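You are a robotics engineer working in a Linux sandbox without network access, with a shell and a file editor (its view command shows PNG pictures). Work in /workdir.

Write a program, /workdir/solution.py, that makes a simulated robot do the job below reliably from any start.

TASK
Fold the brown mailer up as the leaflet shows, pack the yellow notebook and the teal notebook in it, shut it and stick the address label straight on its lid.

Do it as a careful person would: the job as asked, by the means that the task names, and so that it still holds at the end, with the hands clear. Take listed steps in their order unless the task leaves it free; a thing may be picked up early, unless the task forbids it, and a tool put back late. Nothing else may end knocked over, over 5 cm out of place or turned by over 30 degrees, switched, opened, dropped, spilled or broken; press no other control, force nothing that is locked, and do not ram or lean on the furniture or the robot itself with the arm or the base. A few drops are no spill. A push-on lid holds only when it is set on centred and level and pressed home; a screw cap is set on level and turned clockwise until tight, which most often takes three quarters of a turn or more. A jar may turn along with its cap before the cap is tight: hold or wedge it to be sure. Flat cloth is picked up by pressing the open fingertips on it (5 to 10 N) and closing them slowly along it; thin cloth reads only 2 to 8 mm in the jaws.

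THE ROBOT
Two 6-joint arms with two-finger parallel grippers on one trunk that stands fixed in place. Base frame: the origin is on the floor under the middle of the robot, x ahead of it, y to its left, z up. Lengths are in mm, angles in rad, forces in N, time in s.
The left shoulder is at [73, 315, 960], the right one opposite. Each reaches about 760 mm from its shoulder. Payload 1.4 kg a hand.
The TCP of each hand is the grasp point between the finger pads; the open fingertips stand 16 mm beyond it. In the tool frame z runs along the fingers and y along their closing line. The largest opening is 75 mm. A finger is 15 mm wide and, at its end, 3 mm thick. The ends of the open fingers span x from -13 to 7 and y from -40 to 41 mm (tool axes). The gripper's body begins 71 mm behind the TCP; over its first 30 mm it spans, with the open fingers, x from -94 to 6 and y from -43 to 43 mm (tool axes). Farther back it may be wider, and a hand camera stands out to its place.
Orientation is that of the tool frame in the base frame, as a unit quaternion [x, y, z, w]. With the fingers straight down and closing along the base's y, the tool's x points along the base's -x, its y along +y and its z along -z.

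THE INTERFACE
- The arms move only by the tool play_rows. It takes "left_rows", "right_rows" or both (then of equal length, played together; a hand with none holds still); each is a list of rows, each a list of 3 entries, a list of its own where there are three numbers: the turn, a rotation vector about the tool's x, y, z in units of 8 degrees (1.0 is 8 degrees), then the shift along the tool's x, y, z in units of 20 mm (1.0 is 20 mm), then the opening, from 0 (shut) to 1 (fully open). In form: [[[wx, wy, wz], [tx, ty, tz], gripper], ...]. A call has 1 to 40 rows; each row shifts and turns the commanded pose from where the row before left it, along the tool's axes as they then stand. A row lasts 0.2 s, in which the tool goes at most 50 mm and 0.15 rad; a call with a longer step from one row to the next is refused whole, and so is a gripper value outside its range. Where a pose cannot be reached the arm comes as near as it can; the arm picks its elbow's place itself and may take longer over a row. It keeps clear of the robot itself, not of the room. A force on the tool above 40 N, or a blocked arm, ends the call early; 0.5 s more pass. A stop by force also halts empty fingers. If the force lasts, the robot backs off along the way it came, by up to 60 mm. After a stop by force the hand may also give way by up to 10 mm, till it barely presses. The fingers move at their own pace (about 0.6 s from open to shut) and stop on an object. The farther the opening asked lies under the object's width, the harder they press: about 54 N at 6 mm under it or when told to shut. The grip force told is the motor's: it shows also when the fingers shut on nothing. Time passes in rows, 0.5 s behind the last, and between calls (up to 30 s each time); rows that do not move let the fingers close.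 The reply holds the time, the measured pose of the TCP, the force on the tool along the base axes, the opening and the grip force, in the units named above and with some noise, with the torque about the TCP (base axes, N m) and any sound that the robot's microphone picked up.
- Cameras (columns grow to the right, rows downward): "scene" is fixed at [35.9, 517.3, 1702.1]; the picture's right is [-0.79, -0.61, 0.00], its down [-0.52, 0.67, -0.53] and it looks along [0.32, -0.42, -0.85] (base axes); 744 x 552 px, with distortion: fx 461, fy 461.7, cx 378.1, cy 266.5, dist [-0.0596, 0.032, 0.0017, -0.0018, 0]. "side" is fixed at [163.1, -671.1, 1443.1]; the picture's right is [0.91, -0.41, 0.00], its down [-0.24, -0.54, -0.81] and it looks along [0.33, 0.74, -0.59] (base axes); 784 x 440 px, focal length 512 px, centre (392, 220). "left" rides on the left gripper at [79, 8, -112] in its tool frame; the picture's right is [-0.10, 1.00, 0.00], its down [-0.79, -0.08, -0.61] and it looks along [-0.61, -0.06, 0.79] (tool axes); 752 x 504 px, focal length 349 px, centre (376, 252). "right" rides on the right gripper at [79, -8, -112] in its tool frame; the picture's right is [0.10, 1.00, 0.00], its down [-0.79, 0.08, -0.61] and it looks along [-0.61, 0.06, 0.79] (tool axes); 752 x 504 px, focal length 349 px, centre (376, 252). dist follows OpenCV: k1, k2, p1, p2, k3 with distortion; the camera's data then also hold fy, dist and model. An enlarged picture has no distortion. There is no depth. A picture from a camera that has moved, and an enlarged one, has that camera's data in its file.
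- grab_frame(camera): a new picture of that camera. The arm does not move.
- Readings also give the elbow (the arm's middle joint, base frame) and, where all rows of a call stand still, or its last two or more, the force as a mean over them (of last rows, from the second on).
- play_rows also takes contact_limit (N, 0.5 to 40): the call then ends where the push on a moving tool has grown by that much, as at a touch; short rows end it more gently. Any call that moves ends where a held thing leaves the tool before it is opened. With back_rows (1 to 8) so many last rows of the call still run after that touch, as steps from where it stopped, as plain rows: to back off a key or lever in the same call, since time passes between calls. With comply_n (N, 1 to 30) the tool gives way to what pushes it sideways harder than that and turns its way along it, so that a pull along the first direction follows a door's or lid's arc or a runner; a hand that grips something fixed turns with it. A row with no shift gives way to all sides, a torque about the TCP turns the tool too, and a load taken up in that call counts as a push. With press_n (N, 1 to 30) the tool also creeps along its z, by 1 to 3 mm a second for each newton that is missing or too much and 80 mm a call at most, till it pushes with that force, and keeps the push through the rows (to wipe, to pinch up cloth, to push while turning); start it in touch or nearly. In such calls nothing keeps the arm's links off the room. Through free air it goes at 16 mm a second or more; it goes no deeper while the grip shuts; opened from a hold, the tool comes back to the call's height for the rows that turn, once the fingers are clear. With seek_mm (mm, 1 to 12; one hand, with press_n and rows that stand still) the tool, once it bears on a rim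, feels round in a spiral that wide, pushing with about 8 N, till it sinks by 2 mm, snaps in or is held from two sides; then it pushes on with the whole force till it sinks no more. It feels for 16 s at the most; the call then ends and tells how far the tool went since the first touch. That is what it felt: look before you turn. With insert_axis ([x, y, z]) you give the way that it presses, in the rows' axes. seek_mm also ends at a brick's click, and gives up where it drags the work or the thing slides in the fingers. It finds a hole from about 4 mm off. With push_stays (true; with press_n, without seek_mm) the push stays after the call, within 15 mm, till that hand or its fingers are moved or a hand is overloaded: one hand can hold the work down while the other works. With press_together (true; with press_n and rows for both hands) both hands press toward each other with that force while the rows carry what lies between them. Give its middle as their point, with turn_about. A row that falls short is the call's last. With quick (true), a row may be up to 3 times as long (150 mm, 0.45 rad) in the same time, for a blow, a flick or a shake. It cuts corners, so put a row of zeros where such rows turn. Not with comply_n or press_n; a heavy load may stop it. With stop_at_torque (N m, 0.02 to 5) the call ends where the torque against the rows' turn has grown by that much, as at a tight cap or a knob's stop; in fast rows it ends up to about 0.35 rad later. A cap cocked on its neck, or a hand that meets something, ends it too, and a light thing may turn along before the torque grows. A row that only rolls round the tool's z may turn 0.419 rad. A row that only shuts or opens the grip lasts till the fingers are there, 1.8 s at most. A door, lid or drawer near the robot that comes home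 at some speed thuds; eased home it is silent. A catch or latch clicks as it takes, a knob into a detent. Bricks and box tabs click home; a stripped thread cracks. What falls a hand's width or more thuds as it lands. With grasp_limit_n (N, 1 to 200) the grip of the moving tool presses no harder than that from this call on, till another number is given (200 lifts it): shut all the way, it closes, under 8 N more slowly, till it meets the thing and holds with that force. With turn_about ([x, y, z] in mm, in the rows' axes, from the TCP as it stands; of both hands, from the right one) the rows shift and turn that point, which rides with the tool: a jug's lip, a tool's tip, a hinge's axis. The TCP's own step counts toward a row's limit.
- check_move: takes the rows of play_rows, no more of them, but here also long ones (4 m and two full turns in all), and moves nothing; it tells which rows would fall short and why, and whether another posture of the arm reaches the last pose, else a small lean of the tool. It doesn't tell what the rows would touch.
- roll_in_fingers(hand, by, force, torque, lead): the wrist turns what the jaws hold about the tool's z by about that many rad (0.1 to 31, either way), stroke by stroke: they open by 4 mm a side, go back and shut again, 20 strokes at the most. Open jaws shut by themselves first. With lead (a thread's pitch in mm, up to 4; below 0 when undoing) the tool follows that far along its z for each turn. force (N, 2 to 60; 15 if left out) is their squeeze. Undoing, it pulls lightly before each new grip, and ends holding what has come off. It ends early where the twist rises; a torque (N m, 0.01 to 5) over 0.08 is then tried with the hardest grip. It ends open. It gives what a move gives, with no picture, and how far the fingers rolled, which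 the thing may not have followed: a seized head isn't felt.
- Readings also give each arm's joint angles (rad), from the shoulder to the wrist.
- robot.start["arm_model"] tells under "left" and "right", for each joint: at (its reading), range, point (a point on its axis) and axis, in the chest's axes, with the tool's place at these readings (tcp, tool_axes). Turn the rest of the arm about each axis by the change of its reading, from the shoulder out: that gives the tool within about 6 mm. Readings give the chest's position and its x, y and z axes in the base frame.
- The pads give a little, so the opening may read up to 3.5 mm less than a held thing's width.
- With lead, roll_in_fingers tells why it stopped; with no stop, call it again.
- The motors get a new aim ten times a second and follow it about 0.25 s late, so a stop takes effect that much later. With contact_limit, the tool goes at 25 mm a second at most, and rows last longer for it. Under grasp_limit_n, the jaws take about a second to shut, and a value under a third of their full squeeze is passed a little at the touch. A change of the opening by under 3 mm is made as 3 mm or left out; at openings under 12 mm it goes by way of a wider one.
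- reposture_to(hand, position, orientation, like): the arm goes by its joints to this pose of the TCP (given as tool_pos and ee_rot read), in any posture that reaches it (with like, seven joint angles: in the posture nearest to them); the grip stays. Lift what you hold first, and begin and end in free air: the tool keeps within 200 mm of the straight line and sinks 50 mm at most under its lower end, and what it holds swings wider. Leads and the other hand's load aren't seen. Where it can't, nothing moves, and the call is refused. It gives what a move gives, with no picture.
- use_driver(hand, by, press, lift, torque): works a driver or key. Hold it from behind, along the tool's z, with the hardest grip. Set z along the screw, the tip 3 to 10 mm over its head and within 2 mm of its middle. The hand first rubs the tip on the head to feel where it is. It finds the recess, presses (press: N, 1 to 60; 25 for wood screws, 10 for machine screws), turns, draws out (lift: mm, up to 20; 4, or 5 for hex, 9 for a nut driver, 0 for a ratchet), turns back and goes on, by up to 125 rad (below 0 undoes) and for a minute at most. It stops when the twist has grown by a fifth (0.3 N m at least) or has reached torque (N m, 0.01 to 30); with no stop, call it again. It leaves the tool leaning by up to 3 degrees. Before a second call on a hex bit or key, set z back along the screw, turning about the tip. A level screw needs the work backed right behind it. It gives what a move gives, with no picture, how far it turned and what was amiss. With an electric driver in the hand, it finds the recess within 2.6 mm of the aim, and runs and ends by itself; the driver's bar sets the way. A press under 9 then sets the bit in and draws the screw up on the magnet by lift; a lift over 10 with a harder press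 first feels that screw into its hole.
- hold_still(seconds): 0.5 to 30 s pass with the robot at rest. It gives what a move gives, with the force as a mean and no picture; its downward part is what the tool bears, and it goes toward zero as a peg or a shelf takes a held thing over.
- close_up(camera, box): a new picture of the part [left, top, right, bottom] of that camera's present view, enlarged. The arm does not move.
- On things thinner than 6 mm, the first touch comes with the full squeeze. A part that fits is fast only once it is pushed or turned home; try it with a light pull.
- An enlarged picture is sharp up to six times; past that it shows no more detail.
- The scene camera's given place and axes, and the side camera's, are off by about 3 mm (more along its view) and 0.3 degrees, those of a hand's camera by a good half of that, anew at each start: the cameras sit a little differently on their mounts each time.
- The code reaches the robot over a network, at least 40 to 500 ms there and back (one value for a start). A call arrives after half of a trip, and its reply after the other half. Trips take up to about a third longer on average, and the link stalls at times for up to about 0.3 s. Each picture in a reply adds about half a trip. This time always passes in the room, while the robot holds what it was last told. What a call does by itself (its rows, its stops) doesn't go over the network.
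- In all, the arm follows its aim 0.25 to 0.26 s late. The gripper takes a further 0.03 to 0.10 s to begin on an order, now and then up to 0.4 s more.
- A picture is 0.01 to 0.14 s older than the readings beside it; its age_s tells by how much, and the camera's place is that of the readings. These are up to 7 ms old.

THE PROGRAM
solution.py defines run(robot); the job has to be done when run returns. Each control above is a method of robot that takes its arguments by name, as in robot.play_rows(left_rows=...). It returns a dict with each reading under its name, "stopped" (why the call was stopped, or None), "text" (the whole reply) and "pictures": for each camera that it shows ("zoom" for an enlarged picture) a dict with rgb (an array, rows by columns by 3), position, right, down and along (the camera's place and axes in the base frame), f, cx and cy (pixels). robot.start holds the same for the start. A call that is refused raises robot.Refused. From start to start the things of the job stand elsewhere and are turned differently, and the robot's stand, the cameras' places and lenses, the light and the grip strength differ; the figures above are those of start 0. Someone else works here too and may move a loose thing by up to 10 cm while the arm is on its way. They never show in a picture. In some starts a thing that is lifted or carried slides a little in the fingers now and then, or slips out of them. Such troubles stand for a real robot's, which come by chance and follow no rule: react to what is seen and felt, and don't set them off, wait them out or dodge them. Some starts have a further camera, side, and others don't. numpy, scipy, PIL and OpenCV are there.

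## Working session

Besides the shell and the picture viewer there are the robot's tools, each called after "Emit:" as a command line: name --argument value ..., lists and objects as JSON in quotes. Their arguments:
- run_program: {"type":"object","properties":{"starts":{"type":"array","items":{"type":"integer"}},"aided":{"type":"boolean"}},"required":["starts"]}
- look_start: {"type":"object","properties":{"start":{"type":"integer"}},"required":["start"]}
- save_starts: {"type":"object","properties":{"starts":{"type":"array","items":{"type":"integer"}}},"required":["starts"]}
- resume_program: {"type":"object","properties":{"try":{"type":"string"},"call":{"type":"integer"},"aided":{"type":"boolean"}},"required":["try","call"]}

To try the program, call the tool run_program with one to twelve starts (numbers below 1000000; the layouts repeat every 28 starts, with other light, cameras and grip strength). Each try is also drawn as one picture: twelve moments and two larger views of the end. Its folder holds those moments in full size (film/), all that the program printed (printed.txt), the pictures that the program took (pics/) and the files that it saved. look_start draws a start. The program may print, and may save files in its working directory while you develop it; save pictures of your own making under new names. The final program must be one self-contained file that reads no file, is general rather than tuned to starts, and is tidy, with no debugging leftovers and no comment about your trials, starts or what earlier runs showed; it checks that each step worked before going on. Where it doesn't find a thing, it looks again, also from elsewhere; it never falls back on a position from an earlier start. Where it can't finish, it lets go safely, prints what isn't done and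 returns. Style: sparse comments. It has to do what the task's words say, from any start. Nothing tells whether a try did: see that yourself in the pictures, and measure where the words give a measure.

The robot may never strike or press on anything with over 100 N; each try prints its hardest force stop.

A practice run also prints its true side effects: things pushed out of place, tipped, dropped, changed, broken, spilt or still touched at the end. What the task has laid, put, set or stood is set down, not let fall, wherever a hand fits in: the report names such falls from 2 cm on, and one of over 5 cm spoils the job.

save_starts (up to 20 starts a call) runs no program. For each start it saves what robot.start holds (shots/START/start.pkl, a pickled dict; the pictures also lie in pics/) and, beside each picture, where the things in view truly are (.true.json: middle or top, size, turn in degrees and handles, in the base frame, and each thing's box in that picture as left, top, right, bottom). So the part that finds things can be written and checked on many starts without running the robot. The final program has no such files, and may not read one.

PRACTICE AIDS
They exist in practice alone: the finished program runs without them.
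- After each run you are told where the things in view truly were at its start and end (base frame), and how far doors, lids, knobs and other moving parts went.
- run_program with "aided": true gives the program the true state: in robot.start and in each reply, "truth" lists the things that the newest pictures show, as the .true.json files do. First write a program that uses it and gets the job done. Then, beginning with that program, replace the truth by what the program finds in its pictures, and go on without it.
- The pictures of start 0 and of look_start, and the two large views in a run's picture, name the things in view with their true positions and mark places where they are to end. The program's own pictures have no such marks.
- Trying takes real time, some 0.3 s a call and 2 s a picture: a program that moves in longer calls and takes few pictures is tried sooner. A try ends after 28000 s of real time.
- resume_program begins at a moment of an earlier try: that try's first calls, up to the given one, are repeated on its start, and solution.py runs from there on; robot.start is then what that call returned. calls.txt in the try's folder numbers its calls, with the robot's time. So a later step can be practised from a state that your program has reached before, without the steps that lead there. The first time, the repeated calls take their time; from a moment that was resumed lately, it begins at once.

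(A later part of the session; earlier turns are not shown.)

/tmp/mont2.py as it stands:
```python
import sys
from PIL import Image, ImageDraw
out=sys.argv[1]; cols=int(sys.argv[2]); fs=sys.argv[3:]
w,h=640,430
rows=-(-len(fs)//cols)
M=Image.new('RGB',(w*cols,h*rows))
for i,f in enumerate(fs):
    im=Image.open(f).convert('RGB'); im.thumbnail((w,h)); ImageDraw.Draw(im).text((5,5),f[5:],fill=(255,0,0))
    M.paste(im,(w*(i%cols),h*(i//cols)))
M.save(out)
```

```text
truly, at the start (base frame, mm): brown mailer middle [410.0, 1.0, 761.0], turned -128.0 degrees; yellow notebook middle [380.0, 295.0, 815.0], turned 0.0 degrees; brown mailer inside top [413.0, -2.0, 763.0], turned -128.0 degrees; teal notebook middle [385.0, 239.0, 815.0], turned 0.0 degrees; address label middle [408.0, -492.0, 835.0], turned -54.0 degrees; brown mailer right inner wall middle [300.0, -138.0, 761.0], turned to 0.0 degrees (shut 90.0, open 0.0); brown mailer right wall top middle [316.0, -117.0, 761.0], turned to 0.0 degrees (shut 90.0, open 0.0); brown mailer right outer wall middle [333.0, -95.0, 761.0], turned to 0.0 degrees (shut 90.0, open 0.0); brown mailer right back ear middle [400.0, -148.0, 761.0], turned to 0.0 degrees (shut 90.0, open 0.0); brown mailer right front ear middle [267.0, -42.0, 761.0], turned to -0.0 degrees (shut 90.0, open 0.0); brown mailer right lid wing middle [481.0, -189.0, 761.0], turned to 0.0 degrees (shut 90.0, open 0.0); brown mailer front wall middle [342.0, 54.0, 761.0], turned to 0.0 degrees (shut 90.0, open 0.0); brown mailer back wall middle [478.0, -53.0, 761.0], turned to -0.0 degrees (shut 90.0, open 0.0); brown mailer left front ear middle [419.0, 150.0, 761.0], turned to -0.0 degrees (shut 90.0, open 0.0); brown mailer lid middle [544.0, -106.0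, 761.0], turned to -0.0 degrees (shut 90.0, open 0.0); sample holder middle [383.0, 267.0, 776.0], turned -85.0 degrees
truly, at the end (base frame, mm): brown mailer middle [389.0, -7.0, 761.0], turned -71.0 degrees; yellow notebook middle [405.0, -14.0, 774.0], turned 19.0 degrees; brown mailer inside top [393.0, -6.0, 763.0], turned -71.0 degrees; teal notebook middle [404.0, -8.0, 767.0], turned 19.0 degrees; address label middle [391.0, -7.0, 809.0], turned -72.0 degrees; sample holder middle [383.0, 267.0, 776.0], turned -85.0 degrees; label feeder middle [441.0, -468.0, 797.0], turned -54.0 degrees; brown mailer left wall top middle [359.0, 83.0, 810.0], turned to 86.1 degrees (shut 90.0, open 0.0); brown mailer right front ear middle [386.0, -108.0, 785.0], turned to 89.5 degrees (shut 90.0, open 0.0); brown mailer right wall top middle [419.0, -97.0, 810.0], turned to 81.1 degrees (shut 90.0, open 0.0); brown mailer left outer wall middle [358.0, 87.0, 786.0], turned to 89.4 degrees (shut 90.0, open 0.0); brown mailer left back ear middle [392.0, 94.0, 784.0], turned to 89.6 degrees (shut 90.0, open 0.0); brown mailer right outer wall middle [421.0, -100.0, 786.0], turned to 89.5 degrees (shut 90.0, open 0.0); brown mailer left inner wall middle [360.0, 80.0, 786.0], turned to 93.1 degrees (shut 90.0, open 0.0); brown mailer left lid wing middle [360.0, 75.0, 790.0], turned to 92.3 degrees (shut 90.0, open 0.0); brown mailer right inner wall middle [418.0, -93.0, 787.0], turned to 97.9 degrees (shut 90.0, open 0.0)
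truly, parts that move: brown mailer right inner wall turns from 90 (shut) to 0 (open) degrees: 0 at the start, 0 to 110 on the way, 97.9 at the end; brown mailer right wall top turns from 90 (shut) to 0 (open) degrees: 0 at the start, -0.1 to 98 on the way, 81.1 at the end; brown mailer right outer wall turns from 90 (shut) to 0 (open) degrees: 0 at the start, -0.1 to 91 on the way, 89.5 at the end; brown mailer right back ear turns from 90 (shut) to 0 (open) degrees: 0 at the start, -26.7 to 141.4 on the way, 89.6 at the end; brown mailer right front ear turns from 90 (shut) to 0 (open) degrees: -0 at the start, -18.9 to 145.1 on the way, 89.5 at the end; brown mailer right lid wing turns from 90 (shut) to 0 (open) degrees: 0 at the start, -2.5 to 154.7 on the way, 89.6 at the end; brown mailer front wall turns from 90 (shut) to 0 (open) degrees: 0 at the start, 0 to 142.8 on the way, 89.1 at the end; brown mailer back wall turns from 90 (shut) to 0 (open) degrees: -0 at the start, -0 to 145.6 on the way, 91.4 at the end

start 910144: the program ran to its end; ended at 1423 s after 503 calls; force stops 0; side effects: none; picture: runs/079_start910144/film.png
truly, at the start (base frame, mm): brown mailer middle [400.0, 63.0, 761.0], turned 138.0 degrees; yellow notebook middle [472.0, 312.0, 815.0], turned 0.0 degrees; brown mailer inside top [398.0, 60.0, 763.0], turned 138.0 degrees; teal notebook middle [486.0, 258.0, 815.0], turned 0.0 degrees; address label middle [308.0, -336.0, 835.0], turned -109.0 degrees; brown mailer lid middle [287.0, -65.0, 761.0], turned to -0.0 degrees (shut 90.0, open 0.0); brown mailer right wall top middle [288.0, 162.0, 761.0], turned to 0.0 degrees (shut 90.0, open 0.0); brown mailer right outer wall middle [309.0, 144.0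, 761.0], turned to 0.0 degrees (shut 90.0, open 0.0); brown mailer right inner wall middle [268.0, 180.0, 761.0], turned to 0.0 degrees (shut 90.0, open 0.0); brown mailer tuck flap middle [232.0, -126.0, 761.0], turned to 0.0 degrees (shut 90.0, open 0.0); brown mailer right lid wing middle [207.0, 2.0, 761.0], turned to 0.0 degrees (shut 90.0, open 0.0); brown mailer back wall middle [343.0, -2.0, 761.0], turned to -0.0 degrees (shut 90.0, open 0.0); brown mailer right front ear middle [366.0, 208.0, 761.0], turned to -0.0 degrees (shut 90.0, open 0.0); brown mailer right back ear middle [252.0, 80.0, 761.0], turned to 0.0 degrees (shut 90.0, open 0.0); brown mailer left lid wing middle [363.0, -137.0, 761.0], turned to 0.0 degrees (shut 90.0, open 0.0); brown mailer left back ear middle [435.0, -82.0, 761.0], turned to 0.0 degrees (shut 90.0, open 0.0)
truly, at the end (base frame, mm): brown mailer middle [405.0, -64.0, 761.0], turned -90.0 degrees; yellow notebook middle [418.0, -68.0, 774.0], turned 0.0 degrees; brown mailer inside top [409.0, -64.0, 763.0], turned -90.0 degrees; teal notebook middle [418.0, -66.0, 767.0], turned 0.0 degrees; address label middle [404.0, -64.0, 809.0], turned -90.0 degrees; label feeder middle [346.0, -350.0, 797.0], turned -109.0 degrees; brown mailer right wall top middle [405.0, -159.0, 810.0], turned to 87.8 degrees (shut 90.0, open 0.0); sample holder middle [479.0, 285.0, 776.0], turned -76.0 degrees; brown mailer right outer wall middle [405.0, -162.0, 786.0], turned to 89.4 degrees (shut 90.0, open 0.0); brown mailer right inner wall middle [405.0, -155.0, 786.0], turned to 91.3 degrees (shut 90.0, open 0.0); brown mailer right lid wing middle [403.0, -151.0, 790.0], turned to 90.5 degrees (shut 90.0, open 0.0); brown mailer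 right back ear middle [439.0, -159.0, 784.0], turned to 89.6 degrees (shut 90.0, open 0.0); brown mailer front wall middle [342.0, -64.0, 785.0], turned to 89.2 degrees (shut 90.0, open 0.0); brown mailer tuck flap middle [345.0, -64.0, 784.0], turned to 88.6 degrees (shut 90.0, open 0.0); brown mailer lid middle [405.0, -64.0, 807.0], turned to 90.9 degrees (shut 90.0, open 0.0); brown mailer left wall top middle [404.0, 32.0, 810.0], turned to 80.8 degrees (shut 90.0, open 0.0)
truly, parts that move: brown mailer lid turns from 90 (shut) to 0 (open) degrees: -0 at the start, -1.8 to 90.9 on the way, 90.9 at the end; brown mailer right wall top turns from 90 (shut) to 0 (open) degrees: 0 at the start, 0 to 98.3 on the way, 87.8 at the end; brown mailer right outer wall turns from 90 (shut) to 0 (open) degrees: 0 at the start, -0.1 to 90.6 on the way, 89.4 at the end; brown mailer right inner wall turns from 90 (shut) to 0 (open) degrees: 0 at the start, -0.1 to 109.2 on the way, 91.3 at the end; brown mailer tuck flap turns from 90 (shut) to 0 (open) degrees: 0 at the start, -1.5 to 140.7 on the way, 88.6 at the end; brown mailer right lid wing turns from 90 (shut) to 0 (open) degrees: 0 at the start, -0.4 to 151.8 on the way, 90.5 at the end; brown mailer back wall turns from 90 (shut) to 0 (open) degrees: -0 at the start, -0 to 146.3 on the way, 91.3 at the end; brown mailer right front ear turns from 90 (shut) to 0 (open) degrees: -0 at the start, -26.3 to 147.8 on the way, 89.5 at the end

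start 287261: the program ran to its end; ended at 1448 s after 502 calls; force stops 0; side effects: none; picture: runs/079_start287261/film.png
truly, at the start (base frame, mm): brown mailer middle [427.0, 75.0, 761.0], turned -117.0 degrees; yellow notebook middle [500.0, 472.0, 815.0], turned 180.0 degrees; brown mailer inside top [431.0, 73.0, 763.0], turned -117.0 degrees; teal notebook middle [481.0, 419.0, 815.0], turned 180.0 degrees; address label middle [403.0, -283.0, 835.0], turned -74.0 degrees; brown mailer right front ear middle [296.0, 4.0, 761.0], turned to -0.0 degrees (shut 90.0, open 0.0); brown mailer right inner wall middle [347.0, -83.0, 761.0], turned to 0.0 degrees (shut 90.0, open 0.0); brown mailer right wall top middle [359.0, -59.0, 761.0], turned to 0.0 degrees (shut 90.0, open 0.0); brown mailer right outer wall middle [372.0, -34.0, 761.0], turned to 0.0 degrees (shut 90.0, open 0.0); brown mailer front wall middle [350.0, 114.0, 761.0], turned to 0.0 degrees (shut 90.0, open 0.0); brown mailer right back ear middle [448.0, -73.0, 761.0], turned to 0.0 degrees (shut 90.0, open 0.0); brown mailer back wall middle [504.0, 36.0, 761.0], turned to -0.0 degrees (shut 90.0, open 0.0); label feeder middle [442.0, -272.0, 797.0], turned -74.0 degrees; brown mailer right lid wing middle [535.0, -97.0, 761.0], turned to 0.0 degrees (shut 90.0, open 0.0); brown mailer left front ear middle [406.0, 222.0, 761.0], turned to -0.0 degrees (shut 90.0, open 0.0); sample holder middle [490.0, 445.0, 776.0], turned -110.0 degrees
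truly, at the end (base frame, mm): brown mailer middle [391.0, -10.0, 761.0], turned -91.0 degrees; yellow notebook middle [404.0, -16.0, 774.0], turned -1.0 degrees; brown mailer inside top [395.0, -10.0, 763.0], turned -91.0 degrees; teal notebook middle [404.0, -15.0, 767.0], turned -1.0 degrees; address label middle [406.0, -10.0, 809.0], turned -91.0 degrees; label feeder middle [442.0, -272.0, 797.0], turned -74.0 degrees; sample holder middle [491.0, 447.0, 776.0], turned -112.0 degrees; brown mailer right wall top middle [389.0, -105.0, 810.0], turned to 87.8 degrees (shut 90.0, open 0.0); brown mailer right front ear middle [353.0, -104.0, 785.0], turned to 89.5 degrees (shut 90.0, open 0.0); brown mailer right outer wall middle [389.0, -108.0, 786.0], turned to 89.4 degrees (shut 90.0, open 0.0); brown mailer left wall top middle [392.0, 85.0, 810.0], turned to 84.7 degrees (shut 90.0, open 0.0); brown mailer right inner wall middle [389.0, -101.0, 786.0], turned to 91.4 degrees (shut 90.0, open 0.0); brown mailer right lid wing middle [388.0, -97.0, 790.0], turned to 89.7 degrees (shut 90.0, open 0.0); brown mailer left front ear middle [357.0, 86.0, 785.0], turned to 89.5 degrees (shut 90.0, open 0.0); brown mailer right back ear middle [423.0, -106.0, 784.0], turned to 89.6 degrees (shut 90.0, open 0.0); brown mailer left outer wall middle [393.0, 89.0, 786.0], turned to 89.4 degrees (shut 90.0, open 0.0)
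truly, parts that move: brown mailer right front ear turns from 90 (shut) to 0 (open) degrees: -0 at the start, -28.4 to 148.8 on the way, 89.5 at the end; brown mailer right inner wall turns from 90 (shut) to 0 (open) degrees: 0 at the start, -0.1 to 110.5 on the way, 91.4 at the end; brown mailer right wall top turns from 90 (shut) to 0 (open) degrees: 0 at the start, -0.1 to 98.6 on the way, 87.8 at the end; brown mailer right outer wall turns from 90 (shut) to 0 (open) degrees: 0 at the start, -0.1 to 90.6 on the way, 89.4 at the end; brown mailer front wall turns from 90 (shut) to 0 (open) degrees: 0 at the start, 0 to 146.8 on the way, 89.2 at the end; brown mailer right back ear turns from 90 (shut) to 0 (open) degrees: 0 at the start, -27.5 to 147.8 on the way, 89.6 at the end; brown mailer back wall turns from 90 (shut) to 0 (open) degrees: -0 at the start, -0 to 145.9 on the way, 91.3 at the end; brown mailer right lid wing turns from 90 (shut) to 0 (open) degrees: 0 at the start, -0.2 to 151.3 on the way, 89.7 at the end
Not done well: the label is off the middle of the lid, or askew.

start 124192: the program ran to its end; ended at 1400 s after 515 calls; force stops 0; side effects: none; picture: runs/079_start124192/film.png
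truly, at the start (base frame, mm): brown mailer middle [425.0, -58.0, 761.0], turned -9.0 degrees; yellow notebook middle [470.0, 321.0, 815.0], turned 0.0 degrees; brown mailer inside top [426.0, -54.0, 763.0], turned -9.0 degrees; teal notebook middle [471.0, 265.0, 815.0], turned 0.0 degrees; address label middle [393.0, -377.0, 835.0], turned -82.0 degrees; brown mailer left front ear middle [292.0, -124.0, 761.0], turned to -0.0 degrees (shut 90.0, open 0.0); brown mailer left lid wing middle [348.0, 130.0, 761.0], turned to 0.0 degrees (shut 90.0, open 0.0); brown mailer left outer wall middle [304.0, -40.0, 761.0], turned to 0.0 degrees (shut 90.0, open 0.0); brown mailer front wall middle [412.0, -143.0, 761.0], turned to 0.0 degrees (shut 90.0, open 0.0); brown mailer left back ear middle [317.0, 45.0, 761.0], turned to 0.0 degrees (shut 90.0, open 0.0); brown mailer left wall top middle [277.0, -35.0, 761.0], turned to 0.0 degrees (shut 90.0, open 0.0); brown mailer left inner wall middle [251.0, -31.0, 761.0], turned to 0.0 degrees (shut 90.0, open 0.0); brown mailer lid middle [451.0, 112.0, 761.0], turned to -0.0 degrees (shut 90.0, open 0.0); brown mailer tuck flap middle [463.0, 192.0, 761.0], turned to -0.0 degrees (shut 90.0, open 0.0); brown mailer back wall middle [438.0, 28.0, 761.0], turned to -0.0 degrees (shut 90.0, open 0.0); sample holder middle [470.0, 293.0, 776.0], turned -89.0 degrees
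truly, at the end (base frame, mm): brown mailer middle [409.0, -44.0, 761.0], turned -91.0 degrees; yellow notebook middle [422.0, -49.0, 774.0], turned -1.0 degrees; brown mailer inside top [413.0, -44.0, 763.0], turned -91.0 degrees; teal notebook middle [423.0, -49.0, 767.0], turned -1.0 degrees; address label middle [411.0, -41.0, 809.0], turned -91.0 degrees; label feeder middle [433.0, -371.0, 797.0], turned -82.0 degrees; sample holder middle [470.0, 294.0, 776.0], turned -89.0 degrees; brown mailer right wall top middle [408.0, -139.0, 810.0], turned to 85.3 degrees (shut 90.0, open 0.0); brown mailer right front ear middle [372.0, -139.0, 785.0], turned to 89.5 degrees (shut 90.0, open 0.0); brown mailer right outer wall middle [408.0, -143.0, 786.0], turned to 89.4 degrees (shut 90.0, open 0.0); brown mailer right inner wall middle [408.0, -135.0, 787.0], turned to 93.9 degrees (shut 90.0, open 0.0); brown mailer right lid wing middle [406.0, -131.0, 790.0], turned to 88.7 degrees (shut 90.0, open 0.0); brown mailer right back ear middle [442.0, -140.0, 784.0], turned to 89.6 degrees (shut 90.0, open 0.0); brown mailer left wall top middle [410.0, 51.0, 810.0], turned to 81.7 degrees (shut 90.0, open 0.0); brown mailer left front ear middle [375.0, 52.0, 785.0], turned to 89.5 degrees (shut 90.0, open 0.0); brown mailer front wall middle [346.0, -43.0, 785.0], turned to 89.2 degrees (shut 90.0, open 0.0)
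truly, parts that move: brown mailer left front ear turns from 90 (shut) to 0 (open) degrees: -0 at the start, -26.9 to 149.9 on the way, 89.5 at the end; brown mailer left lid wing turns from 90 (shut) to 0 (open) degrees: 0 at the start, 0 to 152.1 on the way, 90.6 at the end; brown mailer left outer wall turns from 90 (shut) to 0 (open) degrees: 0 at the start, -0.1 to 90.6 on the way, 89.5 at the end; brown mailer front wall turns from 90 (shut) to 0 (open) degrees: 0 at the start, 0 to 145.7 on the way, 89.2 at the end; brown mailer left back ear turns from 90 (shut) to 0 (open) degrees: 0 at the start, -28.5 to 147.7 on the way, 89.5 at the end; brown mailer left wall top turns from 90 (shut) to 0 (open) degrees: 0 at the start, -0.4 to 98.7 on the way, 81.7 at the end; brown mailer left inner wall turns from 90 (shut) to 0 (open) degrees: 0 at the start, -0.2 to 105.8 on the way, 97.3 at the end; brown mailer lid turns from 90 (shut) to 0 (open) degrees: -0 at the start, -5.9 to 90.8 on the way, 90.8 at the end

start 646736: the program ran to its end; ended at 1394 s after 552 calls; force stops 0; side effects: none; picture: runs/079_start646736/film.png
truly, at the start (base frame, mm): brown mailer middle [528.0, -68.0, 761.0], turned 47.0 degrees; yellow notebook middle [546.0, 218.0, 815.0], turned 0.0 degrees; brown mailer inside top [526.0, -66.0, 763.0], turned 47.0 degrees; teal notebook middle [564.0, 165.0, 815.0], turned 0.0 degrees; address label middle [490.0, -404.0, 835.0], turned -121.0 degrees; brown mailer tuck flap middle [343.0, 104.0, 761.0], turned to 0.0 degrees (shut 90.0, open 0.0); brown mailer lid middle [403.0, 48.0, 761.0], turned to -0.0 degrees (shut 90.0, open 0.0); brown mailer left back ear middle [383.0, -100.0, 761.0], turned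 to 0.0 degrees (shut 90.0, open 0.0); brown mailer left inner wall middle [408.0, -198.0, 761.0], turned to 0.0 degrees (shut 90.0, open 0.0); brown mailer left lid wing middle [330.0, -27.0, 761.0], turned to 0.0 degrees (shut 90.0, open 0.0); brown mailer left wall top middle [427.0, -178.0, 761.0], turned to 0.0 degrees (shut 90.0, open 0.0); brown mailer right lid wing middle [472.0, 126.0, 761.0], turned to 0.0 degrees (shut 90.0, open 0.0); brown mailer left outer wall middle [445.0, -158.0, 761.0], turned to 0.0 degrees (shut 90.0, open 0.0); brown mailer back wall middle [465.0, -9.0, 761.0], turned to -0.0 degrees (shut 90.0, open 0.0); brown mailer left front ear middle [508.0, -216.0, 761.0], turned to -0.0 degrees (shut 90.0, open 0.0); brown mailer right back ear middle [549.0, 79.0, 761.0], turned to 0.0 degrees (shut 90.0, open 0.0)
truly, at the end (base frame, mm): brown mailer middle [422.0, -8.0, 761.0], turned -91.0 degrees; yellow notebook middle [435.0, -8.0, 774.0], turned -1.0 degrees; brown mailer inside top [426.0, -8.0, 763.0], turned -91.0 degrees; teal notebook middle [435.0, -8.0, 767.0], turned -1.0 degrees; address label middle [425.0, -11.0, 809.0], turned -91.0 degrees; label feeder middle [525.0, -425.0, 797.0], turned -121.0 degrees; brown mailer right wall top middle [420.0, -104.0, 810.0], turned to 88.4 degrees (shut 90.0, open 0.0); brown mailer right front ear middle [385.0, -103.0, 785.0], turned to 89.5 degrees (shut 90.0, open 0.0); brown mailer left wall top middle [423.0, 87.0, 810.0], turned to 80.0 degrees (shut 90.0, open 0.0); brown mailer right outer wall middle [420.0, -107.0, 786.0], turned to 89.4 degrees (shut 90.0, open 0.0); brown mailer left front ear middle [388.0, 87.0, 785.0], turned to 89.5 degrees (shut 90.0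, open 0.0); brown mailer right inner wall middle [420.0, -100.0, 786.0], turned to 90.8 degrees (shut 90.0, open 0.0); brown mailer right lid wing middle [419.0, -95.0, 790.0], turned to 91.9 degrees (shut 90.0, open 0.0); brown mailer left outer wall middle [423.0, 90.0, 786.0], turned to 89.5 degrees (shut 90.0, open 0.0); brown mailer left inner wall middle [423.0, 83.0, 787.0], turned to 99.1 degrees (shut 90.0, open 0.0); brown mailer left lid wing middle [422.0, 79.0, 790.0], turned to 89.1 degrees (shut 90.0, open 0.0)
truly, parts that move: brown mailer tuck flap turns from 90 (shut) to 0 (open) degrees: 0 at the start, 0 to 143.5 on the way, 88.7 at the end; brown mailer lid turns from 90 (shut) to 0 (open) degrees: -0 at the start, -3.8 to 90.8 on the way, 90.8 at the end; brown mailer left back ear turns from 90 (shut) to 0 (open) degrees: 0 at the start, -31.7 to 146.6 on the way, 89.6 at the end; brown mailer left inner wall turns from 90 (shut) to 0 (open) degrees: 0 at the start, -0.1 to 108.5 on the way, 99.1 at the end; brown mailer left lid wing turns from 90 (shut) to 0 (open) degrees: 0 at the start, -0.3 to 167.2 on the way, 89.1 at the end; brown mailer left wall top turns from 90 (shut) to 0 (open) degrees: 0 at the start, 0 to 99 on the way, 80 at the end; brown mailer right lid wing turns from 90 (shut) to 0 (open) degrees: 0 at the start, -0.7 to 154.7 on the way, 91.9 at the end; brown mailer left outer wall turns from 90 (shut) to 0 (open) degrees: 0 at the start, -0.1 to 90.7 on the way, 89.5 at the end

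start 57371: the program ran to its end; ended at 1521 s after 573 calls; force stops 0; side effects: none; picture: runs/079_start57371/film.png
truly, at the start (base frame, mm): brown mailer middle [442.0, -94.0, 761.0], turned 66.0 degrees; yellow notebook middle [582.0, 235.0, 815.0], turned 180.0 degrees; brown mailer inside top [439.0, -92.0, 763.0], turned 66.0 degrees; teal notebook middle [589.0, 180.0, 815.0], turned 180.0 degrees; address label middle [461.0, -432.0, 835.0], turned -128.0 degrees; brown mailer right lid wing middle [325.0, 71.0, 761.0], turned to 0.0 degrees (shut 90.0, open 0.0); brown mailer left wall top middle [382.0, -231.0, 761.0], turned to 0.0 degrees (shut 90.0, open 0.0); brown mailer left inner wall middle [371.0, -256.0, 761.0], turned to 0.0 degrees (shut 90.0, open 0.0); brown mailer left back ear middle [315.0, -172.0, 761.0], turned to 0.0 degrees (shut 90.0, open 0.0); brown mailer left outer wall middle [393.0, -206.0, 761.0], turned to 0.0 degrees (shut 90.0, open 0.0); brown mailer right back ear middle [413.0, 52.0, 761.0], turned to 0.0 degrees (shut 90.0, open 0.0); brown mailer left lid wing middle [241.0, -120.0, 761.0], turned to 0.0 degrees (shut 90.0, open 0.0); brown mailer left front ear middle [471.0, -240.0, 761.0], turned to -0.0 degrees (shut 90.0, open 0.0); brown mailer lid middle [285.0, -25.0, 761.0], turned to -0.0 degrees (shut 90.0, open 0.0); brown mailer tuck flap middle [211.0, 8.0, 761.0], turned to -0.0 degrees (shut 90.0, open 0.0); brown mailer back wall middle [363.0, -59.0, 761.0], turned to -0.0 degrees (shut 90.0, open 0.0)
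truly, at the end (base frame, mm): brown mailer middle [401.0, 38.0, 761.0], turned -92.0 degrees; yellow notebook middle [414.0, 36.0, 774.0], turned -2.0 degrees; brown mailer inside top [405.0, 38.0, 763.0], turned -92.0 degrees; teal notebook middle [415.0, 33.0, 767.0], turned -2.0 degrees; address label middle [401.0, 39.0, 809.0], turned -92.0 degrees; label feeder middle [493.0, -457.0, 797.0], turned -128.0 degrees; brown mailer left wall top middle [404.0, 133.0, 810.0], turned to 83.1 degrees (shut 90.0, open 0.0); brown mailer left front ear middle [369.0, 134.0, 785.0], turned to 89.5 degrees (shut 90.0, open 0.0); brown mailer left outer wall middle [405.0, 136.0, 786.0], turned to 89.4 degrees (shut 90.0, open 0.0); brown mailer left inner wall middle [404.0, 129.0, 787.0], turned to 96.0 degrees (shut 90.0, open 0.0); brown mailer left lid wing middle [403.0, 125.0, 790.0], turned to 88.7 degrees (shut 90.0, open 0.0); brown mailer left back ear middle [439.0, 132.0, 784.0], turned to 89.6 degrees (shut 90.0, open 0.0); brown mailer right wall top middle [397.0, -57.0, 810.0], turned to 80.2 degrees (shut 90.0, open 0.0); brown mailer right front ear middle [362.0, -56.0, 785.0], turned to 89.5 degrees (shut 90.0, open 0.0); brown mailer right outer wall middle [397.0, -61.0, 786.0], turned to 89.5 degrees (shut 90.0, open 0.0); brown mailer right inner wall middle [398.0, -54.0, 787.0], turned to 98.9 degrees (shut 90.0, open 0.0)
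truly, parts that move: brown mailer right lid wing turns from 90 (shut) to 0 (open) degrees: 0 at the start, -2.9 to 154.6 on the way, 92.2 at the end; brown mailer left wall top turns from 90 (shut) to 0 (open) degrees: 0 at the start, -0.1 to 98.7 on the way, 83.1 at the end; brown mailer left inner wall turns from 90 (shut) to 0 (open) degrees: 0 at the start, -0.1 to 108.1 on the way, 96 at the end; brown mailer left back ear turns from 90 (shut) to 0 (open) degrees: 0 at the start, -27.9 to 152.3 on the way, 89.6 at the end; brown mailer left outer wall turns from 90 (shut) to 0 (open) degrees: 0 at the start, -0.1 to 90.6 on the way, 89.4 at the end; brown mailer right back ear turns from 90 (shut) to 0 (open) degrees: 0 at the start, -27.9 to 145.6 on the way, 89.6 at the end; brown mailer left lid wing turns from 90 (shut) to 0 (open) degrees: 0 at the start, 0 to 154.6 on the way, 88.7 at the end; brown mailer left front ear turns from 90 (shut) to 0 (open) degrees: -0 at the start, -8.7 to 154 on the way, 89.5 at the end
Trying again to fold the back wall: there is no room for the right hand.

start 370783: the program ran to its end; ended at 1407 s after 513 calls; force stops 0; side effects: none; picture: runs/079_start370783/film.png
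truly, at the start (base frame, mm): brown mailer middle [475.0, 90.0, 761.0], turned -51.0 degrees; yellow notebook middle [433.0, 361.0, 815.0], turned 0.0 degrees; brown mailer inside top [478.0, 92.0, 763.0], turned -51.0 degrees; teal notebook middle [414.0, 308.0, 815.0], turned 0.0 degrees; address label middle [362.0, -301.0, 835.0], turned -87.0 degrees; brown mailer left inner wall middle [364.0, 228.0, 761.0], turned to 0.0 degrees (shut 90.0, open 0.0); brown mailer left wall top middle [381.0, 207.0, 761.0], turned to 0.0 degrees (shut 90.0, open 0.0); brown mailer left outer wall middle [398.0, 185.0, 761.0], turned to 0.0 degrees (shut 90.0, open 0.0); brown mailer left front ear middle [331.0, 132.0, 761.0], turned to -0.0 degrees (shut 90.0, open 0.0); sample holder middle [423.0, 334.0, 776.0], turned -110.0 degrees; brown mailer left back ear middle [464.0, 239.0, 761.0], turned to 0.0 degrees (shut 90.0, open 0.0); brown mailer front wall middle [407.0, 36.0, 761.0], turned to 0.0 degrees (shut 90.0, open 0.0); brown mailer right front ear middle [485.0, -59.0, 761.0], turned to -0.0 degrees (shut 90.0, open 0.0); brown mailer left lid wing middle [545.0, 280.0, 761.0], turned to 0.0 degrees (shut 90.0, open 0.0); brown mailer back wall middle [542.0, 144.0, 761.0], turned to -0.0 degrees (shut 90.0, open 0.0); label feeder middle [403.0, -299.0, 797.0], turned -87.0 degrees
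truly, at the end (base frame, mm): brown mailer middle [405.0, -16.0, 761.0], turned -91.0 degrees; yellow notebook middle [419.0, -20.0, 774.0], turned -1.0 degrees; brown mailer inside top [409.0, -16.0, 763.0], turned -91.0 degrees; teal notebook middle [419.0, -20.0, 767.0], turned -1.0 degrees; address label middle [406.0, -17.0, 809.0], turned -91.0 degrees; label feeder middle [403.0, -299.0, 797.0], turned -87.0 degrees; sample holder middle [423.0, 333.0, 776.0], turned -110.0 degrees; brown mailer right wall top middle [404.0, -111.0, 810.0], turned to 80.4 degrees (shut 90.0, open 0.0); brown mailer right front ear middle [368.0, -110.0, 785.0], turned to 89.5 degrees (shut 90.0, open 0.0); brown mailer right outer wall middle [404.0, -114.0, 786.0], turned to 89.5 degrees (shut 90.0, open 0.0); brown mailer right inner wall middle [404.0, -107.0, 787.0], turned to 98.6 degrees (shut 90.0, open 0.0); brown mailer right lid wing middle [402.0, -102.0, 790.0], turned to 92.6 degrees (shut 90.0, open 0.0); brown mailer left wall top middle [406.0, 79.0, 810.0], turned to 79.4 degrees (shut 90.0, open 0.0); brown mailer right back ear middle [438.0, -111.0, 784.0], turned to 89.6 degrees (shut 90.0, open 0.0); brown mailer left front ear middle [371.0, 80.0, 785.0], turned to 89.5 degrees (shut 90.0, open 0.0); brown mailer left outer wall middle [406.0, 83.0, 786.0], turned to 89.5 degrees (shut 90.0, open 0.0)
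truly, parts that move: brown mailer left inner wall turns from 90 (shut) to 0 (open) degrees: 0 at the start, -0.1 to 109.3 on the way, 99.6 at the end; brown mailer left wall top turns from 90 (shut) to 0 (open) degrees: 0 at the start, -0.1 to 99 on the way, 79.4 at the end; brown mailer left outer wall turns from 90 (shut) to 0 (open) degrees: 0 at the start, -0.1 to 90.6 on the way, 89.5 at the end; brown mailer left front ear turns from 90 (shut) to 0 (open) degrees: -0 at the start, -15.2 to 143.4 on the way, 89.5 at the end; brown mailer left back ear turns from 90 (shut) to 0 (open) degrees: 0 at the start, -27.9 to 145.6 on the way, 89.6 at the end; brown mailer front wall turns from 90 (shut) to 0 (open) degrees: 0 at the start, 0 to 141.7 on the way, 89.1 at the end; brown mailer right front ear turns from 90 (shut) to 0 (open) degrees: -0 at the start, -15.2 to 147.8 on the way, 89.5 at the end; brown mailer left lid wing turns from 90 (shut) to 0 (open) degrees: 0 at the start, -0.3 to 154.9 on the way, 92.5 at the end
```

```bash
cd /workdir
ls runs/079_start444890/pics/*.png | xargs -n1 basename | tail -40 | tr '\n' ' '; echo; tail -75 runs/079_start444890/calls.txt | tr '\n' ';'; echo; ls runs/079_start805624/pics/*.png | xargs -n1 basename | tail -40 | tr '\n' ' '; echo; ls runs/079_start287261/pics/*.png | xargs -n1 basename | tail -14 | tr '\n' ' '
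```

```text
352_zoom.png 353_left.png 356_right.png 368_left.png 369_zoom.png 400_right.png 401_zoom.png 404_left.png 411_left.png 412_zoom.png 414_left.png 416_left.png 431_left.png 434_left.png 435_zoom.png 437_left.png 439_left.png 454_left.png 457_right.png 458_zoom.png 460_right.png 471_left.png 472_zoom.png 485_left.png 486_zoom.png 488_left.png 499_right.png 500_zoom.png 513_right.png 514_zoom.png 518_left.png 531_left.png 532_zoom.png 535_right.png 553_left.png 554_zoom.png 556_right.png 558_left.png 560_left.png 563_right.png 
437 1295.2 s play_rows;438 1298.0 s play_rows;439 1299.2 s play_rows;440 1300.9 s play_rows;441 1305.9 s play_rows;442 1306.2 s grab_frame;443 1306.6 s close_up;444 1312.5 s play_rows;445 1315.9 s play_rows;446 1318.0 s play_rows;447 1320.5 s play_rows;448 1322.1 s play_rows;449 1331.9 s hold_still;450 1333.5 s play_rows;451 1335.5 s play_rows;452 1338.1 s play_rows;453 1342.6 s play_rows;454 1346.9 s play_rows;455 1353.2 s play_rows;456 1353.5 s grab_frame;457 1354.0 s close_up;458 1358.2 s play_rows;459 1366.2 s play_rows;460 1366.5 s grab_frame;461 1369.7 s play_rows;462 1373.8 s play_rows;463 1375.7 s play_rows;464 1377.8 s play_rows;465 1385.2 s play_rows;466 1387.5 s play_rows;467 1388.7 s play_rows;468 1390.3 s play_rows;469 1393.0 s play_rows;470 1397.9 s play_rows;471 1402.0 s play_rows;472 1407.9 s play_rows;473 1408.1 s grab_frame;474 1408.6 s close_up;475 1415.6 s play_rows;476 1421.5 s play_rows;477 1421.7 s grab_frame;478 1427.0 s play_rows;479 1429.0 s play_rows;480 1431.0 s play_rows;481 1433.2 s play_rows;482 1435.4 s play_rows;483 1437.7 s play_rows;484 1439.9 s play_rows;485 1442.6 s play_rows;486 1445.0 s play_rows;487 1446.8 s play_rows;488 1448.6 s play_rows;489 1450.4 s play_rows;490 1451.8 s play_rows;491 1457.0 s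 play_rows;492 1462.0 s play_rows;493 1467.1 s play_rows;494 1467.4 s grab_frame;495 1467.9 s close_up;496 1474.3 s play_rows;497 1474.6 s grab_frame;498 1481.7 s play_rows;499 1482.1 s grab_frame;500 1489.5 s play_rows;501 1489.8 s grab_frame;502 1496.8 s play_rows;503 1498.4 s play_rows;504 1498.7 s grab_frame;505 1503.1 s play_rows;506 1505.2 s play_rows;507 1506.8 s play_rows;508 1508.8 s play_rows;509 1512.5 s play_rows;510 1513.8 s play_rows;511 1517.9 s play_rows;
264_right.png 265_zoom.png 293_left.png 294_zoom.png 296_left.png 303_left.png 304_zoom.png 313_right.png 314_zoom.png 315_left.png 319_right.png 331_left.png 332_zoom.png 360_left.png 361_zoom.png 363_left.png 364_left.png 380_left.png 383_right.png 384_zoom.png 387_left.png 388_left.png 395_left.png 396_zoom.png 398_left.png 399_left.png 405_left.png 406_zoom.png 408_left.png 409_left.png 415_left.png 416_zoom.png 418_left.png 419_left.png 425_right.png 426_zoom.png 429_left.png 431_left.png 436_right.png 437_zoom.png 
508_right.png 509_zoom.png 512_left.png 515_right.png 517_right.png 519_right.png 526_left.png 528_left.png 544_right.png 545_zoom.png 548_left.png 553_left.png 556_right.png 557_zoom.png 
```

View /workdir/runs/079_start444890/film.png

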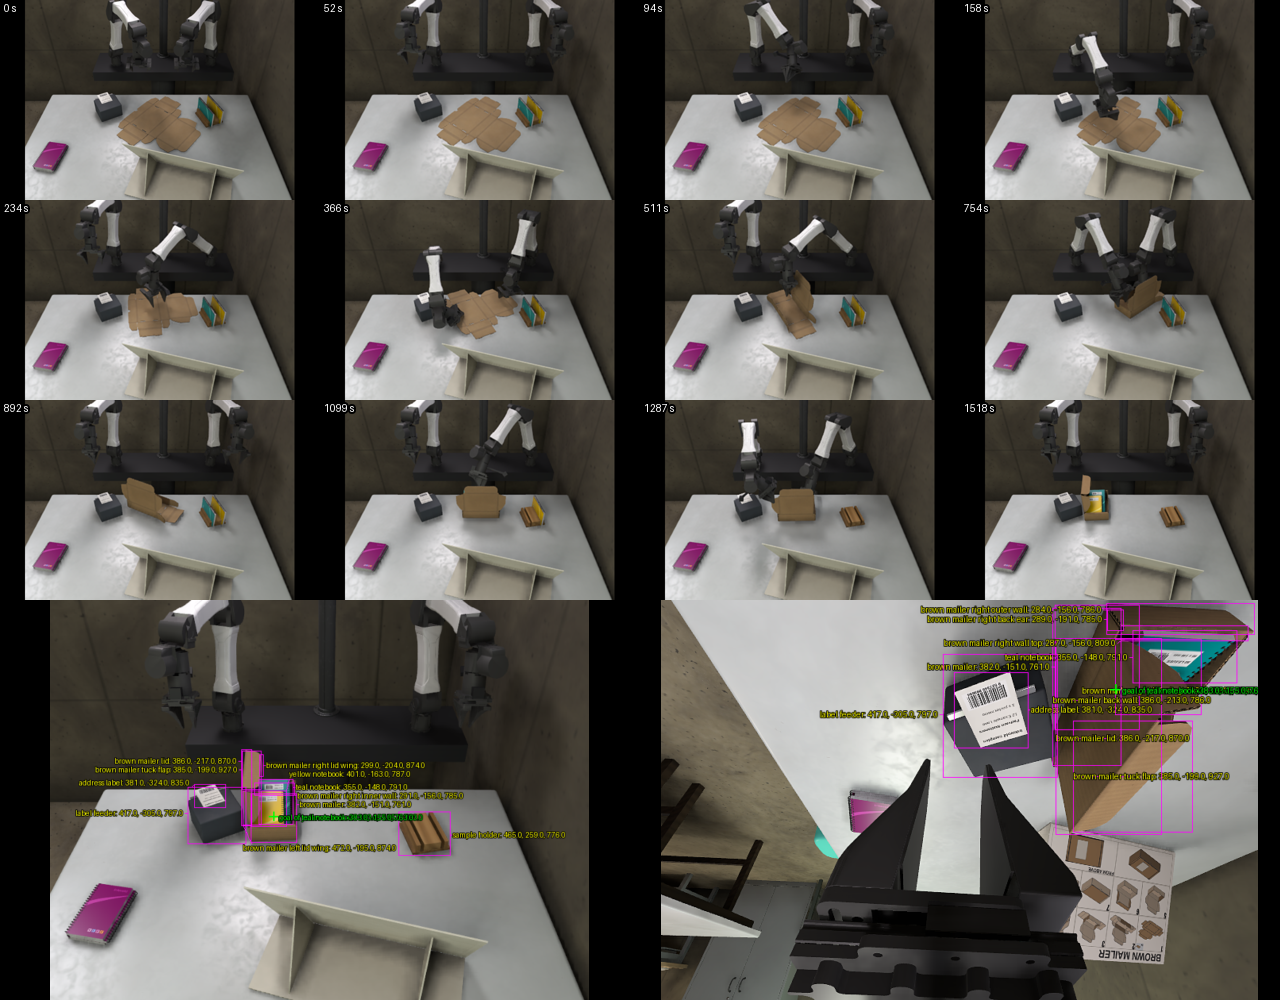

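```bash
cd /workdir; P=runs/079_start444890/pics
python /tmp/mont2.py /tmp/a.png 3 $P/457_right.png $P/458_zoom.png $P/472_zoom.png $P/514_zoom.png $P/531_left.png $P/532_zoom.png $P/535_right.png $P/553_left.png $P/554_zoom.png
```

```text
(no output)
```

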